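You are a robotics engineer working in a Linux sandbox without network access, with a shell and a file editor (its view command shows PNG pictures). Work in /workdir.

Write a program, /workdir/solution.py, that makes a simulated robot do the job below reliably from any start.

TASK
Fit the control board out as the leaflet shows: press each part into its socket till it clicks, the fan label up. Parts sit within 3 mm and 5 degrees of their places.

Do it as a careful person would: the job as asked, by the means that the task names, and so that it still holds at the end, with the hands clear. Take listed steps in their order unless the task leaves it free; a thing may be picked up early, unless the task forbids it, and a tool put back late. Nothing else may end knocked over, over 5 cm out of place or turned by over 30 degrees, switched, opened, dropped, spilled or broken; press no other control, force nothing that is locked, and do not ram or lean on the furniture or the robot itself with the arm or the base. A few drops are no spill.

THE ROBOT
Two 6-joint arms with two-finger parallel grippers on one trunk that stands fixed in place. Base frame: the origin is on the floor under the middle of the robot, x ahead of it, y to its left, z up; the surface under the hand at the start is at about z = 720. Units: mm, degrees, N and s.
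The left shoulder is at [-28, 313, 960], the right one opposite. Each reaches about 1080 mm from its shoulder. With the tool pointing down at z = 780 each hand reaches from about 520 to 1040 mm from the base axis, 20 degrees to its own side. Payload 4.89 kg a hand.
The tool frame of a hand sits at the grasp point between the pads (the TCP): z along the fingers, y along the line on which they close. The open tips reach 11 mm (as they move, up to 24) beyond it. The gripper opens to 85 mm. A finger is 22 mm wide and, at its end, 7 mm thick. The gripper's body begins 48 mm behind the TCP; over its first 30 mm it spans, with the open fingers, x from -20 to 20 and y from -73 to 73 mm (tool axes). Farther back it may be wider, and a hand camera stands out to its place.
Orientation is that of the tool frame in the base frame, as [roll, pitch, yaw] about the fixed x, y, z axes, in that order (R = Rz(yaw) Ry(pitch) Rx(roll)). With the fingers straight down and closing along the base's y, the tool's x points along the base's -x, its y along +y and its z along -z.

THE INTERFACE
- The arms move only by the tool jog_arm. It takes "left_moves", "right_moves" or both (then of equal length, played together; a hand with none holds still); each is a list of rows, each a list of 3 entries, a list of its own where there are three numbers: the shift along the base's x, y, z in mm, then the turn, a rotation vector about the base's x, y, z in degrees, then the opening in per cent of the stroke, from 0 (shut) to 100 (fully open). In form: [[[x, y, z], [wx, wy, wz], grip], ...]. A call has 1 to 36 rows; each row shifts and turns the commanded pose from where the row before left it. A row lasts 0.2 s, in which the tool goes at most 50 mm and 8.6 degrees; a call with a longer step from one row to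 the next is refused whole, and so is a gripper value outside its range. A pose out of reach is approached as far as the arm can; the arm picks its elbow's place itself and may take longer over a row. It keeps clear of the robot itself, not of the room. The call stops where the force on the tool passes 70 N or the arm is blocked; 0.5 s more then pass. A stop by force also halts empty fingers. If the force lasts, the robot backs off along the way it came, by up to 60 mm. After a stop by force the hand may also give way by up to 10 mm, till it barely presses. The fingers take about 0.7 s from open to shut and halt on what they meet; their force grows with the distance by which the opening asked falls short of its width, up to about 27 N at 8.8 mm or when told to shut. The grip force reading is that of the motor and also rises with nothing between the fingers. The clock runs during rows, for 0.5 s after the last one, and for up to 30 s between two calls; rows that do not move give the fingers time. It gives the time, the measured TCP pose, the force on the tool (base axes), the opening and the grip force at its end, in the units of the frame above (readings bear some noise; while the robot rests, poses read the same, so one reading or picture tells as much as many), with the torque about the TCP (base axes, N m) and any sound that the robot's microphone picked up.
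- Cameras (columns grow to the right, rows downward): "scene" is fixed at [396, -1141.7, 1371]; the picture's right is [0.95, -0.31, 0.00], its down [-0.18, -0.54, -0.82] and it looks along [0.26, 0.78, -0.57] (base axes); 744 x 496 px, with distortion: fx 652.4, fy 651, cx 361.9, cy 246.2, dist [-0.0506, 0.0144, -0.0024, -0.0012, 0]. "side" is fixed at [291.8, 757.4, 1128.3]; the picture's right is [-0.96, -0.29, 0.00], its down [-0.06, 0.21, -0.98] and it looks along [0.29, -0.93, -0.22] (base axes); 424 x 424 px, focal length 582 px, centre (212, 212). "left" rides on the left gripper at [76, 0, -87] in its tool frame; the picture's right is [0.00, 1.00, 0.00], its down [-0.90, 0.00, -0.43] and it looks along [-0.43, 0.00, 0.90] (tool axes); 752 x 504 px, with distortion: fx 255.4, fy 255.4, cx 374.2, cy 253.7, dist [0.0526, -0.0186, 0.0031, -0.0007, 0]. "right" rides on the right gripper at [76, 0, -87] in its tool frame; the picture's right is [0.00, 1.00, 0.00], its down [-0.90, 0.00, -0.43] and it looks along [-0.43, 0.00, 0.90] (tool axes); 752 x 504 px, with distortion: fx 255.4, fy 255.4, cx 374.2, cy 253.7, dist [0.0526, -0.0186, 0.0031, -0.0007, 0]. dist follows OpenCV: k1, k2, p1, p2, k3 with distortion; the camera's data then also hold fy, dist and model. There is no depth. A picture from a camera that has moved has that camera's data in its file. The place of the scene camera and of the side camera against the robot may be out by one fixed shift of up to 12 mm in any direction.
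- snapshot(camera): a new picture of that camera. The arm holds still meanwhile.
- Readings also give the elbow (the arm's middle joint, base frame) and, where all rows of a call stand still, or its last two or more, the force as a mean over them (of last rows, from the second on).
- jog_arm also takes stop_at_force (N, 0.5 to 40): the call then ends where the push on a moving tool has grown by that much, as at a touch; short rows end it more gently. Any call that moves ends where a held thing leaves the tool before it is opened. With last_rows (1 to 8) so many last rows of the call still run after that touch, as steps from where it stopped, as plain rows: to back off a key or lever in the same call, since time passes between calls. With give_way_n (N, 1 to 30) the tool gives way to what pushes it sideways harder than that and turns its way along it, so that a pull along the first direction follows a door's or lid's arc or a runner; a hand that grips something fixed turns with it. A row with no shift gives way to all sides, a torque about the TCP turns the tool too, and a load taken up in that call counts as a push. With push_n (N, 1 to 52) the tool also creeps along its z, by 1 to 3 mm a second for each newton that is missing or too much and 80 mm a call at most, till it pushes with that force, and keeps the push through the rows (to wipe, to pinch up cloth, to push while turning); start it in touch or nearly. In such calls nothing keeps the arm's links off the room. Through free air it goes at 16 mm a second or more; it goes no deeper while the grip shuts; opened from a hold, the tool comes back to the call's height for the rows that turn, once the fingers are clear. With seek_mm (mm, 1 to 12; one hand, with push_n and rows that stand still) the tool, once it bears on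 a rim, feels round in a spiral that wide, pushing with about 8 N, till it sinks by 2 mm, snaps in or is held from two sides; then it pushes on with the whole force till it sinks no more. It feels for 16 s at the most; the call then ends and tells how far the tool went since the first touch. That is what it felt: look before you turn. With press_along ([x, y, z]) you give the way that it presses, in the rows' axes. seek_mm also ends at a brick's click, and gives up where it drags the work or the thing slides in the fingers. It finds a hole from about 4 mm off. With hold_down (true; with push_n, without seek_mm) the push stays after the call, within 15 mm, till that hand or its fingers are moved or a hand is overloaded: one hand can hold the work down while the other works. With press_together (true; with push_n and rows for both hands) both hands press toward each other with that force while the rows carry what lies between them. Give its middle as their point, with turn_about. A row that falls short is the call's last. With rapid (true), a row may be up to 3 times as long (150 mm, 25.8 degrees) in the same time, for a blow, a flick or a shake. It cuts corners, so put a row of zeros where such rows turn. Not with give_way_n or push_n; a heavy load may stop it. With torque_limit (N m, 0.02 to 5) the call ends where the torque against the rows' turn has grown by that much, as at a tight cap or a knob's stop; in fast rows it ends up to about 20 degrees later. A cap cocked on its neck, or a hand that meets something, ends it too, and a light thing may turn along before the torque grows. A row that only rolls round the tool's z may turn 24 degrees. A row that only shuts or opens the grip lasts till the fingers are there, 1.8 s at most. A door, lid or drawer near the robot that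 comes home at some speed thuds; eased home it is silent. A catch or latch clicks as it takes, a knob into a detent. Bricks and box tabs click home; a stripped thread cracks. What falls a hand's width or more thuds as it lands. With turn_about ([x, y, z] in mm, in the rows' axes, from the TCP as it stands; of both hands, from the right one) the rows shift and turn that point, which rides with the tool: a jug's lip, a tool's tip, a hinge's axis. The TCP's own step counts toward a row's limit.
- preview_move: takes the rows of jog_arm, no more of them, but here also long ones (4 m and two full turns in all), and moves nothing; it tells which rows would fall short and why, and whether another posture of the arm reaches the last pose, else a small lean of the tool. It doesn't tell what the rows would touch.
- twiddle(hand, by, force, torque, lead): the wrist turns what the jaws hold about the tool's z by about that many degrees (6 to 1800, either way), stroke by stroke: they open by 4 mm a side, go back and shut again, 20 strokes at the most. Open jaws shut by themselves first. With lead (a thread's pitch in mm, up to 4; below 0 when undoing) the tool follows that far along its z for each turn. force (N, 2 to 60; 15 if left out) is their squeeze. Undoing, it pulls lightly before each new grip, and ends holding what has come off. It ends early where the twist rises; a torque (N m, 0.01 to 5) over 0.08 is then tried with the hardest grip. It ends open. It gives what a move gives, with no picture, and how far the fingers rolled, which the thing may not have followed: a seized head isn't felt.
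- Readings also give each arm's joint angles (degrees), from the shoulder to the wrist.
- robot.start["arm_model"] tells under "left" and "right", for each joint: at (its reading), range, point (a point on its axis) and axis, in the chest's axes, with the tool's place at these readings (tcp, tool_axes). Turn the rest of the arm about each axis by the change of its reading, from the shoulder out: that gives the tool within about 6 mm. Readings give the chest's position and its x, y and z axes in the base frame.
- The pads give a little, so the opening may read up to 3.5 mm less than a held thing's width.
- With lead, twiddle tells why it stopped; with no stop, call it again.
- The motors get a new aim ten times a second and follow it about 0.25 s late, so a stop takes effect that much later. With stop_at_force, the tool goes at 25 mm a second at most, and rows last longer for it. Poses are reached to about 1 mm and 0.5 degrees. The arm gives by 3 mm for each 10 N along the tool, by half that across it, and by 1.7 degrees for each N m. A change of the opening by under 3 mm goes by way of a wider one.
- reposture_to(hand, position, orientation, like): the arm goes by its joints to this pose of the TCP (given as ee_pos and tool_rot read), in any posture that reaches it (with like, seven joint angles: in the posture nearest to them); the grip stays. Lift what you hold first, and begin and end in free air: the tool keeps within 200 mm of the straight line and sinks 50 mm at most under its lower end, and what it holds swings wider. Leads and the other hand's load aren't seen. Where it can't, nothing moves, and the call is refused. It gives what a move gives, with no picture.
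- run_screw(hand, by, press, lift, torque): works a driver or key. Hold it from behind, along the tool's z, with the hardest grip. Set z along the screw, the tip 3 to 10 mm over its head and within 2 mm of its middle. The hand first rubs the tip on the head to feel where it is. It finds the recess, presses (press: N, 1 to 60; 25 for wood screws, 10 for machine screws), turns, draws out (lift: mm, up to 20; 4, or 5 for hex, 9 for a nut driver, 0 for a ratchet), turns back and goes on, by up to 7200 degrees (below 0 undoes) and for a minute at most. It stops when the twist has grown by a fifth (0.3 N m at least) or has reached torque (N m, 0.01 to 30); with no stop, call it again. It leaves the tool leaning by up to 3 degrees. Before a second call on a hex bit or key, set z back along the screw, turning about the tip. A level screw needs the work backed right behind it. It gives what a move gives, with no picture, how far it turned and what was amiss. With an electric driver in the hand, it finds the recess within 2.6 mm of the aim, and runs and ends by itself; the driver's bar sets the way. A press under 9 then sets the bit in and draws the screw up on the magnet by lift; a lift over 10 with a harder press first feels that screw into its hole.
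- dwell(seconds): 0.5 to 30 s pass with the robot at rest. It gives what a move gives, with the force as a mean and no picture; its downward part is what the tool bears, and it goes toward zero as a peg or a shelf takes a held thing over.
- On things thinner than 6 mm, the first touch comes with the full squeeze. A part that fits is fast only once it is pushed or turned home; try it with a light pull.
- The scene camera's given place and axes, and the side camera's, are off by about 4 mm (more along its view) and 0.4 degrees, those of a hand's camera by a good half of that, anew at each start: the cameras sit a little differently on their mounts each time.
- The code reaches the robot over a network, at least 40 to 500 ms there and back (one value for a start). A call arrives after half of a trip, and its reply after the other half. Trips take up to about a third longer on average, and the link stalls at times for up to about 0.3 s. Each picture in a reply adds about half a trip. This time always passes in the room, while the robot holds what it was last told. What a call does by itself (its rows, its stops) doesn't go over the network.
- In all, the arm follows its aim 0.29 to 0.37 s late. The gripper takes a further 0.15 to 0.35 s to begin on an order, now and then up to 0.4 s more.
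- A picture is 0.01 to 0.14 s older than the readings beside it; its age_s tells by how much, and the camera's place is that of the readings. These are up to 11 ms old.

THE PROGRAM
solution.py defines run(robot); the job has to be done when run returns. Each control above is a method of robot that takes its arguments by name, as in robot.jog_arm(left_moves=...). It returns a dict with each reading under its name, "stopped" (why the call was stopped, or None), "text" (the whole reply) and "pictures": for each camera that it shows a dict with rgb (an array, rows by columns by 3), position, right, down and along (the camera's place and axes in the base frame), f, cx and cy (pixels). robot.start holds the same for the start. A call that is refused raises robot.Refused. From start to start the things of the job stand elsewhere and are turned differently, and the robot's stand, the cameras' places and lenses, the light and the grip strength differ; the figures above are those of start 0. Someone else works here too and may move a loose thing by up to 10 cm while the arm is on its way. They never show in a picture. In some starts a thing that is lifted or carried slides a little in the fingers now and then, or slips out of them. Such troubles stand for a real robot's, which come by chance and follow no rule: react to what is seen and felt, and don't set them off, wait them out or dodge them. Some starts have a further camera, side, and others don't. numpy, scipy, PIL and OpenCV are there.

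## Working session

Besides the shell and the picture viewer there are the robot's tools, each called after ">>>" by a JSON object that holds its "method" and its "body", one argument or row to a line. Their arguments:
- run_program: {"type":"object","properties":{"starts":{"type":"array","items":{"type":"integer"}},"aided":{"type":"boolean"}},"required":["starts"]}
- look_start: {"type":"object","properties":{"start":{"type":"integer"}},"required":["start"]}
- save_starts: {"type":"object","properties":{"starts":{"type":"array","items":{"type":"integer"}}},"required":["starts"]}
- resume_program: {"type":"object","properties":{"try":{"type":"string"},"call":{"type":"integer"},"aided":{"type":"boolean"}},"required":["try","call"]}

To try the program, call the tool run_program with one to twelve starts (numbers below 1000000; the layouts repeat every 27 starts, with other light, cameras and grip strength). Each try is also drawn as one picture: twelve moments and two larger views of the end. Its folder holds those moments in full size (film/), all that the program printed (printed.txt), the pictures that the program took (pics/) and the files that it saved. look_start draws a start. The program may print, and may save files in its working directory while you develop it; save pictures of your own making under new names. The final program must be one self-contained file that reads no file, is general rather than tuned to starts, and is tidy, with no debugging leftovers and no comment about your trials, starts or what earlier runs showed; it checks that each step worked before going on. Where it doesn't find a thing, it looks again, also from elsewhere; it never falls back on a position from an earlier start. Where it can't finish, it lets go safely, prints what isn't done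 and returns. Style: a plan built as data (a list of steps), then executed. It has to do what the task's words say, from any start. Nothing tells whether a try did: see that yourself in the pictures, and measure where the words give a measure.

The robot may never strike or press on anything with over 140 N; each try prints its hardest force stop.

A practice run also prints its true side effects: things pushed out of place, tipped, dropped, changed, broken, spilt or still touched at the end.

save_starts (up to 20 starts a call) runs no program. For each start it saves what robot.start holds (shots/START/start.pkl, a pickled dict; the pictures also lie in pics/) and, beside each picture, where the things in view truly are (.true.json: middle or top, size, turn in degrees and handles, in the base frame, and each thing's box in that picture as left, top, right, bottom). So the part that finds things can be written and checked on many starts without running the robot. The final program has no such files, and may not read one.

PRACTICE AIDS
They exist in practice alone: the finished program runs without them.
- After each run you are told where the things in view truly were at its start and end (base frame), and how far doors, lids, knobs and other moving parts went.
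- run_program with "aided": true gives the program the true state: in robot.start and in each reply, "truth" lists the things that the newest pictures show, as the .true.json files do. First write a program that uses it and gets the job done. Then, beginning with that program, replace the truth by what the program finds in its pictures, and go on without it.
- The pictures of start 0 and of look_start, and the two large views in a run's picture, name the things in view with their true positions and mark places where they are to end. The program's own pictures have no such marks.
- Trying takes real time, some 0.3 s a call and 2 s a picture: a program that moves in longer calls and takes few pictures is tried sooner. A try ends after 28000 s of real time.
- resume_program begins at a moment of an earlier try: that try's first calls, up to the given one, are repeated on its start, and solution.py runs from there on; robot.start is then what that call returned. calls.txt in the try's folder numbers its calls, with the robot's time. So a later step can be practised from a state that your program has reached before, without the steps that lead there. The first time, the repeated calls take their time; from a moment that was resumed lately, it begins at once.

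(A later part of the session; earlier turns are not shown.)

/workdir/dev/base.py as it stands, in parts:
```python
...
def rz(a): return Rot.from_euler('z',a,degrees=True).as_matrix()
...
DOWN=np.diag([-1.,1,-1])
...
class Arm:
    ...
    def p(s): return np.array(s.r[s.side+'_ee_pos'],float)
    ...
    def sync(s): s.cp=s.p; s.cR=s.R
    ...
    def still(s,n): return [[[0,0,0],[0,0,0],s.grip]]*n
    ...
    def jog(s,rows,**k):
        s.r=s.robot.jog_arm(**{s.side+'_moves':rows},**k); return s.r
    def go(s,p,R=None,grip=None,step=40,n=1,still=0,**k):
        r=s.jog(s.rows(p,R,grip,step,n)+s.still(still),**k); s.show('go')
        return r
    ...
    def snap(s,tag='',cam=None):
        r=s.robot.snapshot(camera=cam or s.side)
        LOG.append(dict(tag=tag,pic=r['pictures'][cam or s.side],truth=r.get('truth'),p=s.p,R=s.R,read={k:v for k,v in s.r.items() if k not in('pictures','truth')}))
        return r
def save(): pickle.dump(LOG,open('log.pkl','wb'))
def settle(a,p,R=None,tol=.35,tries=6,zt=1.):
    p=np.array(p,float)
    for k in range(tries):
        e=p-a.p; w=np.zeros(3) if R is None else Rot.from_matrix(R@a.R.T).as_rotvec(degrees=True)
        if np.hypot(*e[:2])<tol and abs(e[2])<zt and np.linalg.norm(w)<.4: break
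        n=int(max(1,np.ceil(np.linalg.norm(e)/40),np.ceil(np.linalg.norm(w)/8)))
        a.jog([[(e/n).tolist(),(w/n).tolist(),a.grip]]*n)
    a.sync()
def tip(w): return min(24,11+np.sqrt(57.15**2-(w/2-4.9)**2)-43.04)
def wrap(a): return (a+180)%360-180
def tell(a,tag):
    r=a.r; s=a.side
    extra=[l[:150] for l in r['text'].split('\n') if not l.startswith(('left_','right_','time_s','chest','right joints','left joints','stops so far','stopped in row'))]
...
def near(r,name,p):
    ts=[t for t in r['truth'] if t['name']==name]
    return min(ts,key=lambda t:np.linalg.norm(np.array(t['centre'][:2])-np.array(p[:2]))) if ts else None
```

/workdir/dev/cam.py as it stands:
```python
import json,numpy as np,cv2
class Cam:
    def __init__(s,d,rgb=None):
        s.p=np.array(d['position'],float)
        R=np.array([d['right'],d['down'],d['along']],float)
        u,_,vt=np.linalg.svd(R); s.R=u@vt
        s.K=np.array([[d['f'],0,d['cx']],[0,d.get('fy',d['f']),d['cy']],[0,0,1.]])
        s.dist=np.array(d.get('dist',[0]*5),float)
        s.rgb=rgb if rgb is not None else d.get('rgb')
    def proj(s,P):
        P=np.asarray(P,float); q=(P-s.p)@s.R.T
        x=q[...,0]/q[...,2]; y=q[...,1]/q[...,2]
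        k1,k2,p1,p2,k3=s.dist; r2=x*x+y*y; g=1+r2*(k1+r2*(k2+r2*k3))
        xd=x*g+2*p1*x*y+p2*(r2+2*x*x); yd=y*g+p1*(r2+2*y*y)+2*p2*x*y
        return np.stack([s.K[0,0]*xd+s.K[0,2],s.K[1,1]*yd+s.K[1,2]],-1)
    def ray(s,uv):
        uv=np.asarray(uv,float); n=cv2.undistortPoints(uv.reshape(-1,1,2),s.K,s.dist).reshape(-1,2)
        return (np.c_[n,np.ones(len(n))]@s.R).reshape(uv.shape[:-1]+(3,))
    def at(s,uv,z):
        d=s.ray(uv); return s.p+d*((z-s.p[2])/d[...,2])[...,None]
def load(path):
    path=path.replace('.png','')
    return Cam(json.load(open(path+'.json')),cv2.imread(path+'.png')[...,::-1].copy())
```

```bash
cd /workdir; grep -v settle runs/008_start0/printed.txt | sed "s/  */ /g; s/'size[^]]*\], //; s/'//g; s/, / /g" | cut -c1-260
```

```text
go [ 450. 250. 1050.] err [ 0.8 2.9 -1.7] [-0.2 0. -0. ] None 2.6 F [0.2 0.3 0.5] w 85.3 0.1 []
go [ 600. -600. 800.] err [-2.6 1.9 2.6] [-0. 0.1 0. ] None 5.2 F [0.4 -1.1 0.1] w 0.0 21.9 []
 touch [ 601.4 -600.3 744. ] [-180.0 -0.1 -180.0] F [-0.9 -0.1 0.2] T [0.05 -0.03 0.02] w 0.0 22.7 stopped in row 14 (right hand): the force on the tool changed by as much as was asked; the commanded pose now lies on the rows line as far along as the tool got 
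 touch [ 802. -351.3 756.3] [-179.2 -2.4 179.3] F [0.0 -0.2 0.2] T [0.05 0.02 0.0] w 0.0 22.1 stopped in row 17 (right hand): the force on the tool changed by as much as was asked; the commanded pose now lies on the rows line as far along as the tool got [stop
 touch [ 776.5 -312.6 764.1] [-179.2 -2.4 179.3] F [-0.7 0.5 0.1] T [0.01 -0.02 0.01] w 0.0 21.2 stopped in row 8 (right hand): the force on the tool changed by as much as was asked; the commanded pose now lies on the rows line as far along as the tool got [st
{name: controller module centre: [632.0 -455.0 729.0] yaw: 55.0 tilt: 0 foot_top_z: [720.0 739.0]}
 grip [ 631.9 -455.4 754.5] [180.0 0.0 -124.8] F [-0.9 0.2 2.9] T [-0.03 0.0 0.02] w 19.8 26.7 None [stops so far: 1 the hardest at 75 N]
[ 632.6 -455.5 814.5] {name: controller module centre: [633.0 -455.0 790.0] yaw: 55.0 tilt: 0 foot_top_z: [780.0 799.0]}
 down [ 786.8 -312.1 773.1] [179.7 0.1 89.8] F [2.3 -0.4 -0.6] T [-0.03 -0.14 0.01] w 19.8 26.9 stopped in row 6 (right hand): the force on the tool changed by as much as was asked; the commanded pose now lies on the rows line as far along as the tool got [sto
 down [ 786.8 -312.2 773. ] [179.8 -0.1 89.8] F [4.5 2.0 0.6] T [0.04 -0.16 0.0] w 19.8 27.1 stopped in row 6 (right hand): the force on the tool changed by as much as was asked; the commanded pose now lies on the rows line as far along as the tool got [stops 
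 down [ 786.6 -312.3 773.1] [179.3 -0.3 89.8] F [4.5 2.0 -0.2] T [0.1 -0.14 -0.02] w 19.8 27.0 stopped in row 6 (right hand): the force on the tool changed by as much as was asked; the commanded pose now lies on the rows line as far along as the tool got [stop
 down [ 786.7 -312.3 773.1] [179.5 -0.2 89.8] F [4.9 1.8 -0.9] T [0.04 -0.15 0.02] w 19.8 26.7 stopped in row 5 (right hand): the force on the tool changed by as much as was asked; the commanded pose now lies on the rows line as far along as the tool got [stop
 down [ 786.8 -312.2 773. ] [179.8 0.0 90.3] F [4.6 2.1 0.7] T [0.03 -0.13 -0.02] w 19.8 26.8 stopped in row 5 (right hand): the force on the tool changed by as much as was asked; the commanded pose now lies on the rows line as far along as the tool got [stops
 down [ 786.6 -312.2 773.1] [179.4 -0.1 90.3] F [4.4 2.3 0.2] T [0.08 -0.11 -0.02] w 19.8 26.8 stopped in row 4 (right hand): the force on the tool changed by as much as was asked; the commanded pose now lies on the rows line as far along as the tool got [stop
 down [ 786.7 -312.3 773.2] [179.6 -0.2 89.7] F [4.7 -0.2 -0.3] T [-0.03 -0.14 0.01] w 19.8 26.7 stopped in row 6 (right hand): the force on the tool changed by as much as was asked; the commanded pose now lies on the rows line as far along as the tool got [st
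 down [ 786.6 -312.3 773.3] [179.5 -0.2 90.2] F [4.7 1.9 0.3] T [0.1 -0.12 -0.03] w 19.8 27.4 stopped in row 5 (right hand): the force on the tool changed by as much as was asked; the commanded pose now lies on the rows line as far along as the tool got [stops
[ 786.74660149 -312.15710925] {name: controller module centre: [787.0 -312.0 748.0] yaw: -90.0 tilt: 1 foot_top_z: [739.0 758.0]}
 open [ 786.7 -312.4 773.3] [179.6 -0.2 90.2] F [0.5 0.5 -0.2] T [-0.01 0.01 0.02] w 29.7 0.0 None [stops so far: 1 the hardest at 75 N]
[ 786.74660149 -312.15710925] {name: controller module centre: [787.0 -310.0 748.0] yaw: -90.0 tilt: 16 foot_top_z: [732.0 764.0]}
{name: motor driver centre: [887.0 -367.0 731.0] yaw: -78.0 tilt: 0 foot_top_z: [720.0 743.0]}
 grip [ 886.1 -366.9 754.2] [179.9 0.2 -167.9] F [-0.1 0.1 0.5] T [0.01 0.01 -0.03] w 20.1 27.1 None [stops so far: 1 the hardest at 75 N]
[ 887.7 -367.8 813.6] {name: motor driver centre: [889.0 -368.0 791.0] yaw: -78.0 tilt: 0 foot_top_z: [779.0 803.0]}
 down [ 788.3 -385.9 768.1] [179.9 0.0 180.0] F [-0.2 0.5 0.1] T [-0.14 0.02 0.02] w 20.1 26.6 stopped in row 9 (right hand): the force on the tool changed by as much as was asked; the commanded pose now lies on the rows line as far along as the tool got [hear
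 down [ 788.4 -385.9 768.1] [179.9 0.0 179.9] F [-2.6 1.3 0.6] T [-0.08 -0.01 -0.04] w 20.1 26.8 stopped in row 4 (right hand): the force on the tool changed by as much as was asked; the commanded pose now lies on the rows line as far along as the tool got [st
 down [ 788.4 -385.9 768.1] [179.8 -0.1 179.9] F [-3.2 1.0 1.0] T [-0.09 -0.01 -0.07] w 20.1 27.1 stopped in row 5 (right hand): the force on the tool changed by as much as was asked; the commanded pose now lies on the rows line as far along as the tool got [s
 down [ 788.3 -385.8 768.1] [179.9 0.0 180.0] F [-0.4 0.1 0.3] T [-0.1 0.04 -0.01] w 20.1 26.7 stopped in row 4 (right hand): the force on the tool changed by as much as was asked; the commanded pose now lies on the rows line as far along as the tool got [stop
 down [ 788.3 -385.8 768.1] [179.9 0.0 180.0] F [0.0 -0.1 0.7] T [-0.1 0.08 -0.03] w 20.1 26.7 stopped in row 5 (right hand): the force on the tool changed by as much as was asked; the commanded pose now lies on the rows line as far along as the tool got [stop
 down [ 788.3 -385.8 768.1] [179.9 0.0 180.0] F [0.6 0.1 -0.3] T [-0.14 0.03 -0.05] w 20.1 27.2 stopped in row 4 (right hand): the force on the tool changed by as much as was asked; the commanded pose now lies on the rows line as far along as the tool got [sto
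 down [ 788.3 -385.8 768.1] [179.9 0.0 180.0] F [-0.5 1.1 -0.5] T [-0.11 0.06 -0.02] w 20.1 27.0 stopped in row 3 (right hand): the force on the tool changed by as much as was asked; the commanded pose now lies on the rows line as far along as the tool got [st
 down [ 788.4 -385.8 768.1] [179.9 0.0 179.9] F [-0.2 0.1 1.1] T [-0.09 0.05 -0.07] w 20.1 26.5 stopped in row 3 (right hand): the force on the tool changed by as much as was asked; the commanded pose now lies on the rows line as far along as the tool got [sto
[ 788.61744415 -386.1604872 ] {name: motor driver centre: [789.0 -386.0 745.0] yaw: -90.0 tilt: 0 foot_top_z: [734.0 757.0]}
 open [ 789.4 -386.1 768.3] [179.9 0.0 179.9] F [-1.5 -0.8 0.3] T [0.03 0.03 0.0] w 33.9 0.1 None [stops so far: 1 the hardest at 75 N]
[ 788.61744415 -386.1604872 ] {name: motor driver centre: [789.0 -386.0 745.0] yaw: -90.0 tilt: 0 foot_top_z: [734.0 757.0]}
{name: relay centre: [565.0 -273.0 732.0] yaw: 118.0 tilt: 0 foot_top_z: [720.0 745.0]}
 grip [ 565.1 -273. 752. ] [-179.8 -0.2 118.0] F [-0.3 0.1 0.4] T [-0.02 -0.03 -0.02] w 18.9 26.9 None [stops so far: 1 the hardest at 75 N]
[ 565.7 -273.1 814.6] {name: relay centre: [565.0 -273.0 796.0] yaw: 118.0 tilt: 0 foot_top_z: [783.0 808.0]}
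 down [ 839.2 -291.5 770.8] [179.9 0.0 -90.3] F [3.0 -0.6 -1.0] T [-0.02 -0.11 -0.02] w 18.5 26.5 stopped in row 6 (right hand): the force on the tool changed by as much as was asked; the commanded pose now lies on the rows line as far along as the tool got [s
 down [ 839.3 -291.7 770.9] [179.9 0.2 -90.3] F [4.1 -0.7 0.6] T [-0.03 -0.16 -0.01] w 18.5 27.5 stopped in row 5 (right hand): the force on the tool changed by as much as was asked; the commanded pose now lies on the rows line as far along as the tool got [st
 down [ 839.6 -291.5 770.7] [179.3 -0.1 -89.8] F [1.2 0.2 1.2] T [-0.03 -0.07 0.01] w 18.5 27.1 stopped in row 4 (right hand): the force on the tool changed by as much as was asked; the commanded pose now lies on the rows line as far along as the tool got [sto
 down [ 839.2 -291.7 770.7] [180.0 0.1 -89.8] F [4.0 3.1 -0.9] T [0.03 -0.15 -0.01] w 18.5 27.0 stopped in row 5 (right hand): the force on the tool changed by as much as was asked; the commanded pose now lies on the rows line as far along as the tool got [sto
 down [ 839.3 -291.6 770.8] [179.8 0.0 -89.9] F [2.8 -0.8 -0.7] T [-0.04 -0.1 0.03] w 18.5 26.9 stopped in row 6 (right hand): the force on the tool changed by as much as was asked; the commanded pose now lies on the rows line as far along as the tool got [sto
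 down [ 839.2 -291.6 770.8] [179.9 0.1 -89.9] F [3.3 -0.9 -0.4] T [0.01 -0.1 0.0] w 18.5 27.0 stopped in row 5 (right hand): the force on the tool changed by as much as was asked; the commanded pose now lies on the rows line as far along as the tool got [stops
 down [ 839.3 -291.6 770.8] [179.7 0.0 -89.9] F [4.1 -1.1 -0.1] T [-0.02 -0.13 -0.04] w 18.5 26.9 stopped in row 4 (right hand): the force on the tool changed by as much as was asked; the commanded pose now lies on the rows line as far along as the tool got [s
 down [ 839.2 -291.6 770.9] [179.9 0.0 -89.9] F [4.6 -1.1 -0.1] T [-0.01 -0.14 0.02] w 18.5 26.9 stopped in row 5 (right hand): the force on the tool changed by as much as was asked; the commanded pose now lies on the rows line as far along as the tool got [st
[ 838.78142886 -292.24789679] {name: relay centre: [839.0 -292.0 750.0] yaw: -90.0 tilt: 0 foot_top_z: [737.0 762.0]}
 open [ 839.2 -291.6 770.8] [179.9 0.0 -89.9] F [0.7 0.4 -0.3] T [-0.01 0.03 0.01] w 30.7 0.0 None [stops so far: 1 the hardest at 75 N]
[ 838.78142886 -292.24789679] {name: relay centre: [839.0 -292.0 750.0] yaw: -90.0 tilt: 0 foot_top_z: [737.0 762.0]}
{name: terminal plug centre: [641.0 -381.0 731.0] yaw: -29.0 tilt: 0 foot_top_z: [720.0 742.0]}
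 grip [ 640.5 -380.8 756.1] [179.7 0.0 151.4] F [0.2 -0.1 -0.3] T [-0.02 0.01 0.01] w 16.0 27.0 None [stops so far: 1 the hardest at 75 N]
[ 640.9 -379.8 814.5] {name: terminal plug centre: [642.0 -380.0 790.0] yaw: -28.0 tilt: 0 foot_top_z: [778.0 801.0]}
 down [ 837. -385.4 774.6] [180.0 0.1 90.0] F [4.4 1.5 1.4] T [0.04 -0.17 0.05] w 16.0 26.8 stopped in row 6 (right hand): the force on the tool changed by as much as was asked; the commanded pose now lies on the rows line as far along as the tool got [stops s
 down [ 836.9 -385.4 774.6] [179.9 0.1 90.0] F [4.6 0.9 1.0] T [0.01 -0.12 -0.01] w 16.0 26.4 stopped in row 6 (right hand): the force on the tool changed by as much as was asked; the commanded pose now lies on the rows line as far along as the tool got [stops
 down [ 836.9 -385.6 774.6] [179.8 -0.2 90.1] F [2.1 2.3 1.0] T [0.08 -0.05 -0.02] w 16.0 26.8 stopped in row 6 (right hand): the force on the tool changed by as much as was asked; the commanded pose now lies on the rows line as far along as the tool got [stop
 down [ 837. -385.7 774.6] [180.0 -0.3 90.2] F [2.6 2.3 1.4] T [0.08 -0.01 -0.02] w 16.0 27.1 stopped in row 4 (right hand): the force on the tool changed by as much as was asked; the commanded pose now lies on the rows line as far along as the tool got [stops
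 down [ 837.1 -385.7 774.6] [-179.9 -0.3 90.2] F [0.9 1.6 1.3] T [-0.01 -0.02 0.0] w 16.0 27.0 stopped in row 5 (right hand): the force on the tool changed by as much as was asked; the commanded pose now lies on the rows line as far along as the tool got [stop
 down [ 837.1 -385.4 774.3] [-179.8 -0.3 90.2] F [1.1 1.1 0.2] T [0.0 0.0 0.0] w 16.0 26.9 stopped in row 6 (right hand): the force on the tool changed by as much as was asked; the commanded pose now lies on the rows line as far along as the tool got [stops so
 down [ 837.1 -385.3 774.2] [-179.8 -0.3 90.2] F [-0.5 0.6 0.5] T [0.01 -0.01 0.01] w 16.0 26.9 stopped in row 5 (right hand): the force on the tool changed by as much as was asked; the commanded pose now lies on the rows line as far along as the tool got [sto
 down [ 837.1 -385.3 774.2] [-179.8 -0.3 90.2] F [0.6 -0.4 0.4] T [0.0 -0.02 -0.04] w 16.0 26.8 stopped in row 5 (right hand): the force on the tool changed by as much as was asked; the commanded pose now lies on the rows line as far along as the tool got [sto
[ 836.61737104 -386.24426296] {name: terminal plug centre: [837.0 -386.0 749.0] yaw: -90.0 tilt: 0 foot_top_z: [738.0 760.0]}
 open [ 836. -386. 774.1] [-179.8 -0.3 90.2] F [1.0 0.1 -0.3] T [-0.01 0.0 0.03] w 28.0 0.0 None [stops so far: 1 the hardest at 75 N]
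[ 836.61737104 -386.24426296] {name: terminal plug centre: [837.0 -383.0 749.0] yaw: -90.0 tilt: 18 foot_top_z: [735.0 763.0]}
{name: display module centre: [669.0 -179.0 729.0] yaw: -174.0 tilt: 0 foot_top_z: [720.0 739.0]}
 grip [ 669. -179. 754.3] [-180.0 -0.1 -174.3] F [0.2 -0.8 1.1] T [0.0 -0.01 -0.03] w 23.9 26.6 None [stops so far: 1 the hardest at 75 N]
[ 669.8 -177.2 813.2] {name: display module centre: [671.0 -177.0 788.0] yaw: -174.0 tilt: 0 foot_top_z: [779.0 798.0]}
 down [ 734.7 -302.7 772.4] [-179.6 0.0 -90.0] F [2.0 0.2 -0.3] T [0.01 -0.03 -0.01] w 23.9 27.0 stopped in row 5 (right hand): the force on the tool changed by as much as was asked; the commanded pose now lies on the rows line as far along as the tool got [st
 down [ 734.8 -302.9 772.5] [-179.8 0.3 -90.0] F [4.1 1.7 0.0] T [0.06 -0.15 -0.02] w 23.9 26.5 stopped in row 6 (right hand): the force on the tool changed by as much as was asked; the commanded pose now lies on the rows line as far along as the tool got [sto
 down [ 735. -302.7 772.3] [180.0 0.2 -90.0] F [0.2 -0.1 0.8] T [0.0 -0.07 0.02] w 23.9 27.2 stopped in row 5 (right hand): the force on the tool changed by as much as was asked; the commanded pose now lies on the rows line as far along as the tool got [stops 
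 down [ 735. -302.7 772.3] [180.0 0.2 -90.0] F [-0.4 1.2 0.8] T [0.01 -0.05 -0.05] w 23.9 26.8 stopped in row 5 (right hand): the force on the tool changed by as much as was asked; the commanded pose now lies on the rows line as far along as the tool got [stop
 down [ 735. -302.7 772.3] [180.0 0.2 -90.0] F [0.0 0.2 -0.5] T [-0.05 -0.04 -0.02] w 23.9 27.1 stopped in row 4 (right hand): the force on the tool changed by as much as was asked; the commanded pose now lies on the rows line as far along as the tool got [sto
 down [ 735. -302.6 772. ] [180.0 0.2 -90.0] F [0.1 -0.9 -0.1] T [0.02 -0.07 0.0] w 23.9 27.0 stopped in row 3 (right hand): the force on the tool changed by as much as was asked; the commanded pose now lies on the rows line as far along as the tool got [stops
 down [ 735.3 -302.6 771.9] [180.0 0.2 -90.0] F [1.6 -0.2 0.1] T [-0.01 -0.07 0.03] w 23.9 26.9 stopped in row 4 (right hand): the force on the tool changed by as much as was asked; the commanded pose now lies on the rows line as far along as the tool got [sto
 down [ 735.3 -302.6 771.8] [180.0 0.2 -90.0] F [0.7 -0.4 -0.2] T [-0.04 -0.07 0.0] w 23.9 26.7 stopped in row 5 (right hand): the force on the tool changed by as much as was asked; the commanded pose now lies on the rows line as far along as the tool got [sto
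[ 734.76413397 -302.06636741] {name: display module centre: [735.0 -302.0 747.0] yaw: -90.0 tilt: 0 foot_top_z: [737.0 757.0]}
 open [ 734. -302.1 771.5] [180.0 0.2 -90.0] F [0.3 0.5 -0.6] T [-0.02 -0.02 0.01] w 39.9 0.1 None [stops so far: 1 the hardest at 75 N]
[ 734.76413397 -302.06636741] {name: display module centre: [735.0 -302.0 747.0] yaw: -90.0 tilt: 0 foot_top_z: [737.0 757.0]}
{name: radio module centre: [734.0 -178.0 729.0] yaw: 164.0 tilt: 0 foot_top_z: [720.0 739.0]}
 grip [ 733.8 -177.2 754.5] [-180.0 -0.1 164.2] F [-0.3 -0.3 1.2] T [-0.01 -0.03 0.02] w 16.3 27.0 None [stops so far: 1 the hardest at 75 N]
[ 733.7 -178.6 816.9] {name: radio module centre: [734.0 -179.0 792.0] yaw: 164.0 tilt: 0 foot_top_z: [782.0 802.0]}
 down [ 732.7 -393.2 773. ] [-179.7 -0.2 -90.0] F [1.6 -0.2 -0.6] T [0.0 -0.09 0.0] w 16.3 26.8 stopped in row 5 (right hand): the force on the tool changed by as much as was asked; the commanded pose now lies on the rows line as far along as the tool got [sto
 down [ 732.6 -393.4 773. ] [-179.5 -0.1 -89.9] F [3.5 -1.7 0.5] T [-0.02 -0.09 0.02] w 16.3 27.0 stopped in row 5 (right hand): the force on the tool changed by as much as was asked; the commanded pose now lies on the rows line as far along as the tool got [s
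 down [ 732.8 -393.5 772.9] [-179.9 0.1 -89.9] F [0.5 -0.5 1.1] T [0.0 -0.03 -0.04] w 16.3 26.6 stopped in row 4 (right hand): the force on the tool changed by as much as was asked; the commanded pose now lies on the rows line as far along as the tool got [sto
 down [ 732.6 -393.3 772.9] [-179.6 -0.2 -89.9] F [2.9 -1.7 0.2] T [-0.03 -0.11 0.04] w 16.3 26.9 stopped in row 5 (right hand): the force on the tool changed by as much as was asked; the commanded pose now lies on the rows line as far along as the tool got [s
 down [ 732.7 -393.4 772.9] [-179.8 -0.2 -89.9] F [3.8 -1.5 -0.4] T [-0.04 -0.14 -0.02] w 16.3 26.6 stopped in row 5 (right hand): the force on the tool changed by as much as was asked; the commanded pose now lies on the rows line as far along as the tool got 
 down [ 732.8 -393.4 772.8] [-179.8 -0.2 -89.9] F [2.9 -2.2 0.2] T [0.0 -0.14 -0.02] w 16.3 26.6 stopped in row 5 (right hand): the force on the tool changed by as much as was asked; the commanded pose now lies on the rows line as far along as the tool got [st
 down [ 732.8 -393.4 772.8] [-179.8 -0.2 -89.9] F [3.7 -0.9 0.1] T [-0.02 -0.13 0.02] w 16.3 26.8 stopped in row 5 (right hand): the force on the tool changed by as much as was asked; the commanded pose now lies on the rows line as far along as the tool got [s
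 down [ 732.8 -393.4 772.8] [-179.8 -0.1 -89.9] F [3.4 -0.8 -0.1] T [-0.06 -0.1 0.02] w 16.3 26.3 stopped in row 5 (right hand): the force on the tool changed by as much as was asked; the commanded pose now lies on the rows line as far along as the tool got [s
[ 732.60356681 -394.06273663] {name: radio module centre: [733.0 -393.0 748.0] yaw: -90.0 tilt: 1 foot_top_z: [738.0 757.0]}
 open [ 731.8 -393.1 772.9] [179.7 0.0 -89.9] F [0.1 -0.1 0.2] T [0.02 -0.03 0.01] w 30.1 0.0 None [stops so far: 1 the hardest at 75 N]
[ 732.60356681 -394.06273663] {name: radio module centre: [733.0 -393.0 748.0] yaw: -90.0 tilt: 1 foot_top_z: [738.0 757.0]}
{name: push-on knob centre: [807.0 -206.0 728.0] yaw: 45.0 tilt: 0 foot_top_z: [720.0 737.0]}
 grip [ 807.5 -204.5 748.4] [179.9 0.4 -135.3] F [0.2 -0.5 -0.1] T [0.03 0.0 -0.03] w 20.0 26.3 None [stops so far: 1 the hardest at 75 N]
[ 804.9 -207.1 813.7] {name: push-on knob centre: [804.0 -208.0 794.0] yaw: 45.0 tilt: 0 foot_top_z: [785.0 802.0]}
 down [ 733. -352.4 768.3] [-180.0 0.1 90.0] F [2.1 0.2 -0.4] T [0.02 0.08 0.02] w 20.0 27.2 stopped in row 4 (right hand): the force on the tool changed by as much as was asked; the commanded pose now lies on the rows line as far along as the tool got [stops 
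 down [ 733. -352.4 768.3] [-180.0 0.1 89.9] F [1.1 0.9 0.8] T [0.0 0.06 -0.04] w 20.0 26.4 stopped in row 5 (right hand): the force on the tool changed by as much as was asked; the commanded pose now lies on the rows line as far along as the tool got [stops s
 down [ 733. -352.4 768.3] [179.9 0.1 89.9] F [1.3 -1.2 1.3] T [0.0 0.04 -0.04] w 20.0 27.1 stopped in row 4 (right hand): the force on the tool changed by as much as was asked; the commanded pose now lies on the rows line as far along as the tool got [stops s
 down [ 733. -352.4 768.3] [179.9 0.2 89.9] F [0.1 -0.1 0.9] T [0.0 -0.01 -0.1] w 20.0 27.0 stopped in row 4 (right hand): the force on the tool changed by as much as was asked; the commanded pose now lies on the rows line as far along as the tool got [stops s
 down [ 733. -352.4 768.3] [179.9 0.2 89.9] F [0.8 -1.0 0.2] T [0.01 -0.01 -0.05] w 20.0 26.9 stopped in row 6 (right hand): the force on the tool changed by as much as was asked; the commanded pose now lies on the rows line as far along as the tool got [stops
 down [ 733. -352.4 768.3] [179.9 0.2 89.9] F [0.4 -0.5 0.4] T [-0.01 0.01 0.02] w 20.0 27.1 stopped in row 4 (right hand): the force on the tool changed by as much as was asked; the commanded pose now lies on the rows line as far along as the tool got [stops 
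 down [ 733. -352.4 768.3] [179.9 0.2 89.9] F [0.6 -0.2 1.2] T [0.02 0.03 0.01] w 20.0 26.8 stopped in row 4 (right hand): the force on the tool changed by as much as was asked; the commanded pose now lies on the rows line as far along as the tool got [stops s
 down [ 733. -352.4 768.3] [179.9 0.1 89.9] F [0.4 0.2 1.1] T [0.0 0.02 -0.04] w 20.0 27.3 stopped in row 4 (right hand): the force on the tool changed by as much as was asked; the commanded pose now lies on the rows line as far along as the tool got [stops so
[ 732.6768706 -352.0628006] {name: push-on knob centre: [733.0 -352.0 748.0] yaw: -90.0 tilt: 0 foot_top_z: [740.0 757.0]}
 open [ 733. -352.4 768.3] [179.9 0.1 89.9] F [0.7 0.3 -0.8] T [-0.01 -0.01 -0.01] w 32.1 0.1 None [stops so far: 1 the hardest at 75 N]
[ 732.6768706 -352.0628006] {name: push-on knob centre: [733.0 -352.0 748.0] yaw: -90.0 tilt: 0 foot_top_z: [740.0 757.0]}
```

```bash
cd /workdir; grep -o "'hear[^']*'\|\"hear[^\"]*\"" runs/008_start0/printed.txt | sort | uniq -c; grep -n "hear" runs/008_start0/printed.txt | cut -c1-60
python3 - <<'E'
s=open('dev/base.py').read()
s=s[:s.index('def tell')]+'''def tell(a,tag):
    r=a.r; s=a.side
    extra=[l[:150] for l in r['text'].split('\\n') if not l.startswith(('left_','right_','time_s','chest','right joints','left joints','stops so far','stopped in row'))]
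    print(' ',tag,a.p,r[s+'_tool_rot'],'F',r[s+'_contact_force'],'w',r[s+'_grip_width'],(r['stopped'] or '')[:50],*extra)
def brief(t): return t and (t['centre'],t['yaw'],t['tilt'],t['foot_top_z'])
'''+s[s.index('def near'):]
s=s.replace("a.sync(); print('  settle',k,np.round(a.p-p,1),[l for l in a.r['text'].split('\\n') if 'reach' in l])","a.sync()")
open('dev/base.py','w').write(s)
E
cat dev/base.py > solution.py; cat >> solution.py <<'E'
B=np.array([782.6,-396.15]); BY=-90.
def bw(x,y): return B+(rz(BY)@[x,y,0])[:2]
def run(robot):
    T=robot.start.get('truth')
    a=Arm(robot,'right'); l=Arm(robot,'left')
    l.go([450,250,1050])
    for i,sock,ax,w,gz,off,mode in [(0,(-84,4),0,20,10,(0,0),'push'),(3,(-10,6),90,20,10,(1,0),'push'),(1,(30,6),90,20,10,(0,1.5),'push'),(2,(70,6),90,20,10,(1.5,1.5),'seek'),(4,(-104,56),0,19,9,(0,0),'push'),(5,(-62,56),0,19,9,(1.5,0),'seek'),
          (7,(-10,54),0,16,11,(0,0),'push'),(6,(30,54),0,16,11,(0,0),'seek'),(8,(70,54),0,16,11,(1.5,-1),'seek'),(11,(-94,-48),0,24,10,(0,0),'push'),(12,(-2,-50),0,16,10,(0,0),'seek'),(13,(104,8),0,22,9,(0,0),'push'),(14,(-44,-50),0,20,5,(1,1),'push'),(15,(30,6),90,50,3,(0,0),'push')]:
        t=T[i]
        c=t['centre']; a.grip=(w+16)/.85
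        settle(a,[a.p[0],a.p[1],825],tol=3,zt=5); settle(a,[a.p[0],a.p[1],825],DOWN,tol=3,zt=5); settle(a,[c[0]-30,c[1],825],DOWN,tol=5,zt=5)
        t=near(a.snap('pre'),t['name'],c); c=t['centre']; print(t['name'],mode,off)
        ty=t['yaw']+ax
        k=min((0,180),key=lambda k:max(abs(wrap(ty+k)),abs(wrap(BY+ax+k))))
        R=rz(wrap(ty+k))@DOWN; R2=rz(wrap(BY+ax+k))@DOWN
        settle(a,[c[0],c[1],815],R,tol=2,zt=5)
        z=720+gz+tip(w)
        settle(a,[c[0],c[1],z+20],R,tol=1); a.snap('grasp'); settle(a,[c[0],c[1],z],R)
        a.grip=0; a.jog(a.still(1)); tell(a,'grip')
        settle(a,[c[0],c[1],825],tol=3,zt=5); r=a.snap('held')
        settle(a,[c[0],c[1],825],DOWN,tol=3,zt=5)
        s=bw(*sock)+off
        settle(a,[s[0],s[1],825],R2,tol=2,zt=5)
        if i==15: z+=30
        settle(a,[s[0],s[1],z+28],R2,tol=1); r=a.snap('above');  settle(a,[s[0],s[1],z+22],R2)
        if mode=='push':
            for f in (10,20,35):
                a.jog(a.still(10),push_n=f); tell(a,'push%d'%f)
                if 'click' in a.r['text']: break
        else:
            a.jog(a.still(3),push_n=20,seek_mm=3); tell(a,'seek')
        a.grip=(w+10)/.85; a.jog(a.still(1))
        settle(a,[a.p[0],a.p[1],815],tol=3,zt=5); r=a.snap('done'); print('  =>',bw(*sock),brief(near(r,t['name'],a.p)))
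    save()
E
```

```text
      1 'heard: snap'
53:  down [ 788.3 -385.9  768.1] [179.9, 0.0, 180.0] F [-0.2
```

>>> {"method": "run_program", "body": {
  "starts": [0],
  "aided": true
}}

```text
start 0: the program ran to its end; ended at 679 s after 493 calls; force stops 3, the hardest at 82 N; side effects: none; picture: runs/009_start0/film.png
truly, at the start (base frame, mm): controller module middle [632.0, -455.0, 729.0], turned 55.0 degrees; motor driver middle [636.0, -92.0, 731.0], turned 78.0 degrees; motor driver middle [881.0, -109.0, 731.0], turned 84.0 degrees; motor driver middle [887.0, -367.0, 731.0], turned -78.0 degrees; relay middle [565.0, -273.0, 732.0], turned 118.0 degrees; relay middle [662.0, -313.0, 732.0], turned -38.0 degrees; terminal plug middle [731.0, -618.0, 731.0], turned 147.0 degrees; terminal plug middle [641.0, -381.0, 731.0], turned -29.0 degrees; terminal plug middle [687.0, -575.0, 731.0], turned -123.0 degrees; fuse middle [558.0, -429.0, 724.0], turned -42.0 degrees; fuse middle [546.0, -184.0, 724.0], turned 78.0 degrees; display module middle [669.0, -179.0, 729.0], turned -174.0 degrees; radio module middle [734.0, -178.0, 729.0], turned 164.0 degrees; buzzer middle [844.0, -739.0, 730.0], turned 137.0 degrees; push-on knob middle [807.0, -206.0, 728.0], turned 45.0 degrees; cooling fan middle [808.0, -590.0, 727.0], turned -141.0 degrees
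truly, at the end (base frame, mm): controller module middle [787.0, -311.0, 743.0], turned -90.0 degrees; motor driver middle [789.0, -426.0, 745.0], turned -90.0 degrees; motor driver middle [789.0, -466.0, 745.0], turned -90.0 degrees; motor driver middle [789.0, -386.0, 745.0], turned -90.0 degrees; relay middle [839.0, -292.0, 746.0], turned -90.0 degrees; relay middle [841.0, -325.0, 750.0], turned -84.0 degrees; terminal plug middle [837.0, -426.0, 744.0], turned -90.0 degrees; terminal plug middle [837.0, -386.0, 744.0], turned -90.0 degrees; terminal plug middle [837.0, -466.0, 744.0], turned -90.0 degrees; fuse middle [558.0, -429.0, 724.0], turned -42.0 degrees; fuse middle [546.0, -184.0, 724.0], turned 78.0 degrees; display module middle [735.0, -302.0, 743.0], turned -90.0 degrees; radio module middle [733.0, -394.0, 742.0], turned -90.0 degrees; buzzer middle [791.0, -500.0, 745.0], turned -84.0 degrees; push-on knob middle [733.0, -352.0, 748.0], turned -90.0 degrees; cooling fan middle [790.0, -428.0, 778.0], turned -90.0 degrees
, 0, [732.0, 755.0])
terminal plug seek (1.5, -1)
  grip [ 686.3 -574.7  754.8] [-180.0, -0.1, -123.0] F [0.1, 1.1, 0.8] w 16.2 
  seek [ 837.2 -466.2  767.2] [-179.9, 0.0, -89.8] F [-1.7, 0.5, 4.1] w 16.2 stopped in row 3 (right hand): it sank and bears a the right tool went since the first touch: [-0.3, 0.8, -6.0] heard: snap
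  => [ 836.6  -466.15] ([837.0, -466.0, 744.0], -90.0, 0, [732.0, 755.0])
display module push (0, 0)
  grip [ 669.2 -179.3  754.1] [179.9, 0.0, -173.8] F [-0.3, 0.4, 1.7] w 24.0 
  push10 [ 735.  -302.1  768.9] [-179.8, -0.1, -90.2] F [0.5, -0.2, 7.5] w 24.0  heard: snap
  push20 [ 735.  -302.2  767.1] [-179.8, -0.2, -90.1] F [-2.7, -0.6, 18.7] w 24.0 
  push35 [ 735.2 -302.1  766.3] [-179.8, -0.2, -90.1] F [-7.3, -1.3, 34.3] w 24.0 
  => [ 734.6  -302.15] ([735.0, -302.0, 743.0], -90.0, 0, [733.0, 752.0])
radio module seek (0, 0)
  grip [ 734.  -177.5  754.2] [180.0, 0.4, 164.4] F [-1.0, 0.2, 1.9] w 16.0 
  seek [ 733.5 -393.5  767.1] [179.1, 0.3, -89.6] F [-0.6, -0.5, 1.7] w 16.0 stopped in row 3 (right hand): it sank and bears a the right tool went since the first touch: [0.4, 0.7, -5.9] heard: snap
  => [ 732.6  -394.15] ([733.0, -394.0, 742.0], -90.0, 0, [733.0, 752.0])
buzzer push (0, 0)
  grip [ 844.3 -739.1  752.1] [-179.9, -0.2, 136.9] F [-0.5, 0.1, 0.0] w 21.8 
  push10 [ 791.2 -499.9  770.8] [-179.7, -0.3, -90.0] F [-0.9, -0.5, 9.9] w 21.6 
  push20 [ 791.2 -499.9  765.6] [-179.8, -0.2, -90.2] F [-6.4, 1.0, 20.1] w 21.6  heard: snap
  push35 [ 791.  -500.3  756. ] [-179.8, -0.3, -90.0] F [-7.4, 1.1, 33.6] w 21.6 
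  => [ 790.6  -500.15] ([791.0, -500.0, 745.0], -84.0, 0, [734.0, 755.0])
push-on knob push (1, 1)
  grip [ 806.8 -206.1  748.4] [-179.8, 0.4, -135.4] F [-0.3, 0.9, 0.2] w 20.0 
  push10 [ 733.3 -351.5  768. ] [-180.0, -0.3, 89.8] F [-5.2, 0.4, 9.5] w 20.0  heard: snap
  push20 [ 733.2 -351.3  765.1] [-180.0, -0.3, 89.7] F [-8.2, 1.2, 17.1] w 20.0 
  push35 [ 733.2 -351.2  756.2] [179.9, -0.1, 90.1] F [-14.0, 0.1, 35.9] w 19.4 
  => [ 732.6  -352.15] ([733.0, -352.0, 748.0], -90.0, 0, [740.0, 757.0])
cooling fan push (0, 0)
  grip [ 807.7 -589.9  745. ] [-179.9, 0.0, 129.1] F [0.0, 0.3, -0.2] w 50.0 
  push10 [ 789.1 -427.6  796. ] [-180.0, 0.2, 179.7] F [-2.5, -0.1, 7.5] w 50.0 
  push20 [ 789.2 -427.6  795.9] [-180.0, 0.5, 179.7] F [-2.0, -0.2, 19.7] w 50.0 
  push35 [ 790.3 -427.4  777.9] [-179.5, 0.8, 179.9] F [-3.4, 0.1, 31.7] w 49.6 
  => [ 788.6  -426.15] ([790.0, -428.0, 778.0], -90.0, 0, [771.0, 785.0])
```

```bash
cd /workdir; cat runs/009_start0/printed.txt | sed "s/  */ /g; s/'//g; s/, / /g" | cut -c1-300
```

```text
go [ 450. 250. 1050.] err [ 0.7 2.8 -1.6] [-0.2 0. -0. ] None 2.5 F [0.3 0.2 0.5] w 85.3 0.1 []
controller module push (0 0)
 grip [ 631.8 -455. 754.2] [179.9 -0.1 -124.8] F [-0.2 0.1 0.1] w 20.0 
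 push10 [ 787.1 -311.5 768.9] [179.8 -0.2 90.0] F [1.1 -0.9 7.1] w 20.0 heard: snap
 push20 [ 787.1 -311.6 767.5] [179.8 -0.1 90.0] F [-2.9 -1.2 19.9] w 20.0 
 push35 [ 787.1 -311.6 766.5] [179.7 -0.1 90.0] F [-7.2 -1.2 33.7] w 20.0 
 => [ 786.6 -312.15] ([787.0 -311.0 743.0] -90.0 0 [733.0 752.0])
motor driver push (1 0)
 grip [ 886.7 -366.6 754.3] [-179.8 0.1 -168.4] F [0.5 0.1 1.1] w 20.0 
 push10 [ 789.2 -385.8 768.1] [-180.0 0.0 180.0] F [-5.7 1.0 10.9] w 20.0 heard: snap
 push20 [ 789.2 -385.8 768.2] [-180.0 0.0 180.0] F [-9.0 0.3 19.6] w 20.0 
 push35 [ 789.3 -385.7 767.9] [-179.9 0.0 180.0] F [-13.4 1.1 36.3] w 20.0 
 => [ 788.6 -386.15] ([789.0 -386.0 745.0] -90.0 0 [734.0 757.0])
motor driver push (0 1.5)
 grip [636.2 -90.2 754.8] [179.8 0.1 -12.3] F [-0.8 0.7 0.1] w 20.1 
 push10 [ 789.4 -425.8 768.5] [-179.9 0.1 -179.9] F [-1.8 -2.7 10.5] w 20.1 heard: snap
 push20 [ 789.4 -425.8 768.5] [-179.9 0.2 180.0] F [-5.1 -2.1 20.2] w 20.1 
 push35 [ 789.7 -425.5 767.9] [-179.8 0.3 -179.9] F [-6.0 -2.7 33.6] w 20.1 
 => [ 788.6 -426.15] ([789.0 -426.0 745.0] -90.0 0 [734.0 757.0])
motor driver seek (1.5 1.5)
 grip [ 881.3 -108.8 754.3] [-179.8 0.1 -5.9] F [0.1 0.1 0.4] w 19.8 
 seek [ 789.2 -465.7 768.3] [179.7 -0.2 179.9] F [-0.9 0.1 3.2] w 19.8 stopped in row 3 (right hand): it sank and bears a the right tool went since the first touch: [-0.2 -0.5 -0.6] heard: snap
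 => [ 788.6 -466.15] ([789.0 -466.0 745.0] -90.0 0 [734.0 757.0])
relay push (0 0)
 grip [ 565.2 -273.3 752.7] [-179.9 -0.2 117.7] F [-0.4 -0.1 -0.3] w 19.2 
 push10 [ 838.9 -292. 767.7] [-179.9 0.3 -90.0] F [-1.3 1.3 7.8] w 18.7 heard: snap
 push20 [ 838.8 -291.8 765.5] [-179.8 0.2 -90.0] F [-6.0 1.0 19.8] w 18.7 
 push35 [ 839.1 -291.9 756.1] [-179.9 0.1 -90.0] F [-11.1 -1.4 32.8] w 18.7 
 => [ 838.6 -292.15] ([839.0 -292.0 746.0] -90.0 0 [733.0 758.0])
relay seek (1.5 0)
 grip [ 662. -313.4 753.2] [-180.0 0.1 141.7] F [-0.1 0.6 -0.4] w 19.3 
 seek [ 845.1 -331.3 789.9] [179.2 -0.8 88.2] F [1.9 -0.3 8.3] w 0.2 the right tool went since the first touch: [-1.2 -1.3 0.0]
 => [ 838.6 -334.15] ([841.0 -325.0 750.0] -84.0 50 [732.0 768.0])
terminal plug push (0 0)
 grip [ 641.2 -381.3 755.1] [180.0 0.1 151.1] F [-0.1 -0.1 -0.5] w 16.1 
 push10 [ 837. -385.7 770.8] [179.9 0.0 90.2] F [-2.4 -0.1 9.3] w 16.1 
 push20 [ 837.3 -385.8 767.2] [179.9 0.1 90.2] F [-6.5 0.8 19.4] w 16.1 heard: snap
 push35 [ 837. -385.6 756.1] [179.9 0.2 90.1] F [-10.1 0.2 32.5] w 15.6 
 => [ 836.6 -386.15] ([837.0 -386.0 744.0] -90.0 0 [732.0 755.0])
terminal plug seek (0 0)
 grip [ 730.6 -618.7 756. ] [179.6 0.0 147.1] F [0.1 -0.1 0.4] w 15.8 
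 seek [ 837. -425.5 768.2] [-179.8 -0.3 -89.8] F [0.3 0.1 4.0] w 15.8 stopped in row 3 (right hand): it sank and bears a the right tool went since the first touch: [0.3 0.4 -5.7] heard: snap
 => [ 836.6 -426.15] ([837.0 -426.0 744.0] -90.0 0 [732.0 755.0])
terminal plug seek (1.5 -1)
 grip [ 686.3 -574.7 754.8] [-180.0 -0.1 -123.0] F [0.1 1.1 0.8] w 16.2 
 seek [ 837.2 -466.2 767.2] [-179.9 0.0 -89.8] F [-1.7 0.5 4.1] w 16.2 stopped in row 3 (right hand): it sank and bears a the right tool went since the first touch: [-0.3 0.8 -6.0] heard: snap
 => [ 836.6 -466.15] ([837.0 -466.0 744.0] -90.0 0 [732.0 755.0])
display module push (0 0)
 grip [ 669.2 -179.3 754.1] [179.9 0.0 -173.8] F [-0.3 0.4 1.7] w 24.0 
 push10 [ 735. -302.1 768.9] [-179.8 -0.1 -90.2] F [0.5 -0.2 7.5] w 24.0 heard: snap
 push20 [ 735. -302.2 767.1] [-179.8 -0.2 -90.1] F [-2.7 -0.6 18.7] w 24.0 
 push35 [ 735.2 -302.1 766.3] [-179.8 -0.2 -90.1] F [-7.3 -1.3 34.3] w 24.0 
 => [ 734.6 -302.15] ([735.0 -302.0 743.0] -90.0 0 [733.0 752.0])
radio module seek (0 0)
 grip [ 734. -177.5 754.2] [180.0 0.4 164.4] F [-1.0 0.2 1.9] w 16.0 
 seek [ 733.5 -393.5 767.1] [179.1 0.3 -89.6] F [-0.6 -0.5 1.7] w 16.0 stopped in row 3 (right hand): it sank and bears a the right tool went since the first touch: [0.4 0.7 -5.9] heard: snap
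 => [ 732.6 -394.15] ([733.0 -394.0 742.0] -90.0 0 [733.0 752.0])
buzzer push (0 0)
 grip [ 844.3 -739.1 752.1] [-179.9 -0.2 136.9] F [-0.5 0.1 0.0] w 21.8 
 push10 [ 791.2 -499.9 770.8] [-179.7 -0.3 -90.0] F [-0.9 -0.5 9.9] w 21.6 
 push20 [ 791.2 -499.9 765.6] [-179.8 -0.2 -90.2] F [-6.4 1.0 20.1] w 21.6 heard: snap
 push35 [ 791. -500.3 756. ] [-179.8 -0.3 -90.0] F [-7.4 1.1 33.6] w 21.6 
 => [ 790.6 -500.15] ([791.0 -500.0 745.0] -84.0 0 [734.0 755.0])
push-on knob push (1 1)
 grip [ 806.8 -206.1 748.4] [-179.8 0.4 -135.4] F [-0.3 0.9 0.2] w 20.0 
 push10 [ 733.3 -351.5 768. ] [-180.0 -0.3 89.8] F [-5.2 0.4 9.5] w 20.0 heard: snap
 push20 [ 733.2 -351.3 765.1] [-180.0 -0.3 89.7] F [-8.2 1.2 17.1] w 20.0 
 push35 [ 733.2 -351.2 756.2] [179.9 -0.1 90.1] F [-14.0 0.1 35.9] w 19.4 
 => [ 732.6 -352.15] ([733.0 -352.0 748.0] -90.0 0 [740.0 757.0])
cooling fan push (0 0)
 grip [ 807.7 -589.9 745. ] [-179.9 0.0 129.1] F [0.0 0.3 -0.2] w 50.0 
 push10 [ 789.1 -427.6 796. ] [-180.0 0.2 179.7] F [-2.5 -0.1 7.5] w 50.0 
 push20 [ 789.2 -427.6 795.9] [-180.0 0.5 179.7] F [-2.0 -0.2 19.7] w 50.0 
 push35 [ 790.3 -427.4 777.9] [-179.5 0.8 179.9] F [-3.4 0.1 31.7] w 49.6 
 => [ 788.6 -426.15] ([790.0 -428.0 778.0] -90.0 0 [771.0 785.0])
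```

```bash
cd /workdir/dev; cat > show.py <<'E'
import pickle,sys,numpy as np,cv2
from cam import *
L=pickle.load(open('../runs/009_start0/log.pkl','rb'))
from scipy.spatial.transform import Rotation as Rot
for k,e in enumerate(L):
    if e['tag'] in('held','above'):
        t=min(e['truth'],key=lambda t:np.linalg.norm(np.array(t['centre'])-e['p']+[0,0,23]))
        yaw=e['read']['right_tool_rot'][2]
        print(k,e['tag'],t['name'][:7],np.round(e['R'].T@(t['centre']-e['p']),1),round((t['yaw']-yaw+45)%90-45,1),t['tilt'],e['read']['right_grip_width'],e['read']['time_s'],end=' | ' if e['tag']=='held' else '\n')
ims=[L[k]['pic']['rgb'][::-1,::-1,::-1][100:400,176:576] for k in (27,28,29,57,58,59,67,68,69)]
cv2.imwrite('../pics/t.png',cv2.resize(np.vstack([np.hstack(ims[i:i+3]) for i in (0,3,6)]),None,fx=1.3,fy=1.3,interpolation=cv2.INTER_CUBIC))
E
python3 show.py; awk '$1>195 && $1<235' ../runs/009_start0/calls.txt | cut -c1-150 | grep -v "jog_arm$"
```

```text
2 held control [-0.1  0.1 25. ] -0.2 0 20.0 20.8 | 3 above control [ 0.7  0.3 25.2] 0.0 0 20.0 30.7
7 held motor d [ 0.1  0.3 22.9] 0.4 0 20.0 70.7 | 8 above motor d [ 0.   0.5 23. ] 0.0 0 20.0 80.2
12 held motor d [-0.4  0.  22.5] 0.3 0 20.1 124.1 | 13 above motor d [-0.1 -0.1 22.7] -0.1 0 20.1 136.6
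17 held motor d [ 0.5  0.1 22.6] -0.1 0 19.8 178.3 | 18 above motor d [ 0.4  0.4 22.8] 0.2 1 19.8 191.0
22 held relay [ 0.4 -0.2 19.7] 0.3 0 19.2 219.5 | 23 above relay [ 0.6 -0.5 20.3] 0.0 1 18.7 226.7
27 held relay [ 0.2  0.5 20.4] 0.3 1 19.3 260.7 | 28 above relay [ 7.4 -2.2 41.1] 6.0 40 0.2 272.7
32 held termina [-0.   0.  23.9] -0.1 0 16.1 319.4 | 33 above termina [-0.4 -0.  23.7] -0.2 0 16.1 329.8
37 held termina [-0.  -0.4 24.4] -0.1 0 15.8 370.9 | 38 above termina [ 0.3  0.5 24.5] 0.1 1 15.8 378.6
42 held termina [-0.1  0.2 23.2] 0.0 0 16.2 417.6 | 43 above termina [-0.5  0.1 23.5] -0.2 0 16.2 428.9
47 held display [-0.4 -0.1 24.5] -0.2 0 24.0 463.4 | 48 above display [-0.3  0.5 24.6] -0.3 0 24.0 470.1
52 held radio m [ 0.2  0.4 25.2] -0.3 0 16.0 508.3 | 53 above radio m [ 0.5 -0.2 25.2] 0.1 0 16.0 515.2
57 held buzzer [-0.9 -0.1 21.8] 0.1 0 21.8 548.9 | 58 above buzzer [-0.7 -0.1 22.1] 10.8 0 21.6 557.6
62 held push-on [-0.7  0.6 19.6] 0.4 0 20.0 597.9 | 63 above push-on [-0.8 -0.5 19.3] 0.2 0 20.0 607.6
67 held cooling [ 0.4  0.3 18.1] -0.1 0 50.0 653.4 | 68 above cooling [-0.   0.3 18.1] -0.1 0 50.0 659.6
201 272.9 s snapshot
211 300.0 s snapshot
215 307.3 s snapshot
222 314.6 s snapshot
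227 319.6 s snapshot
```

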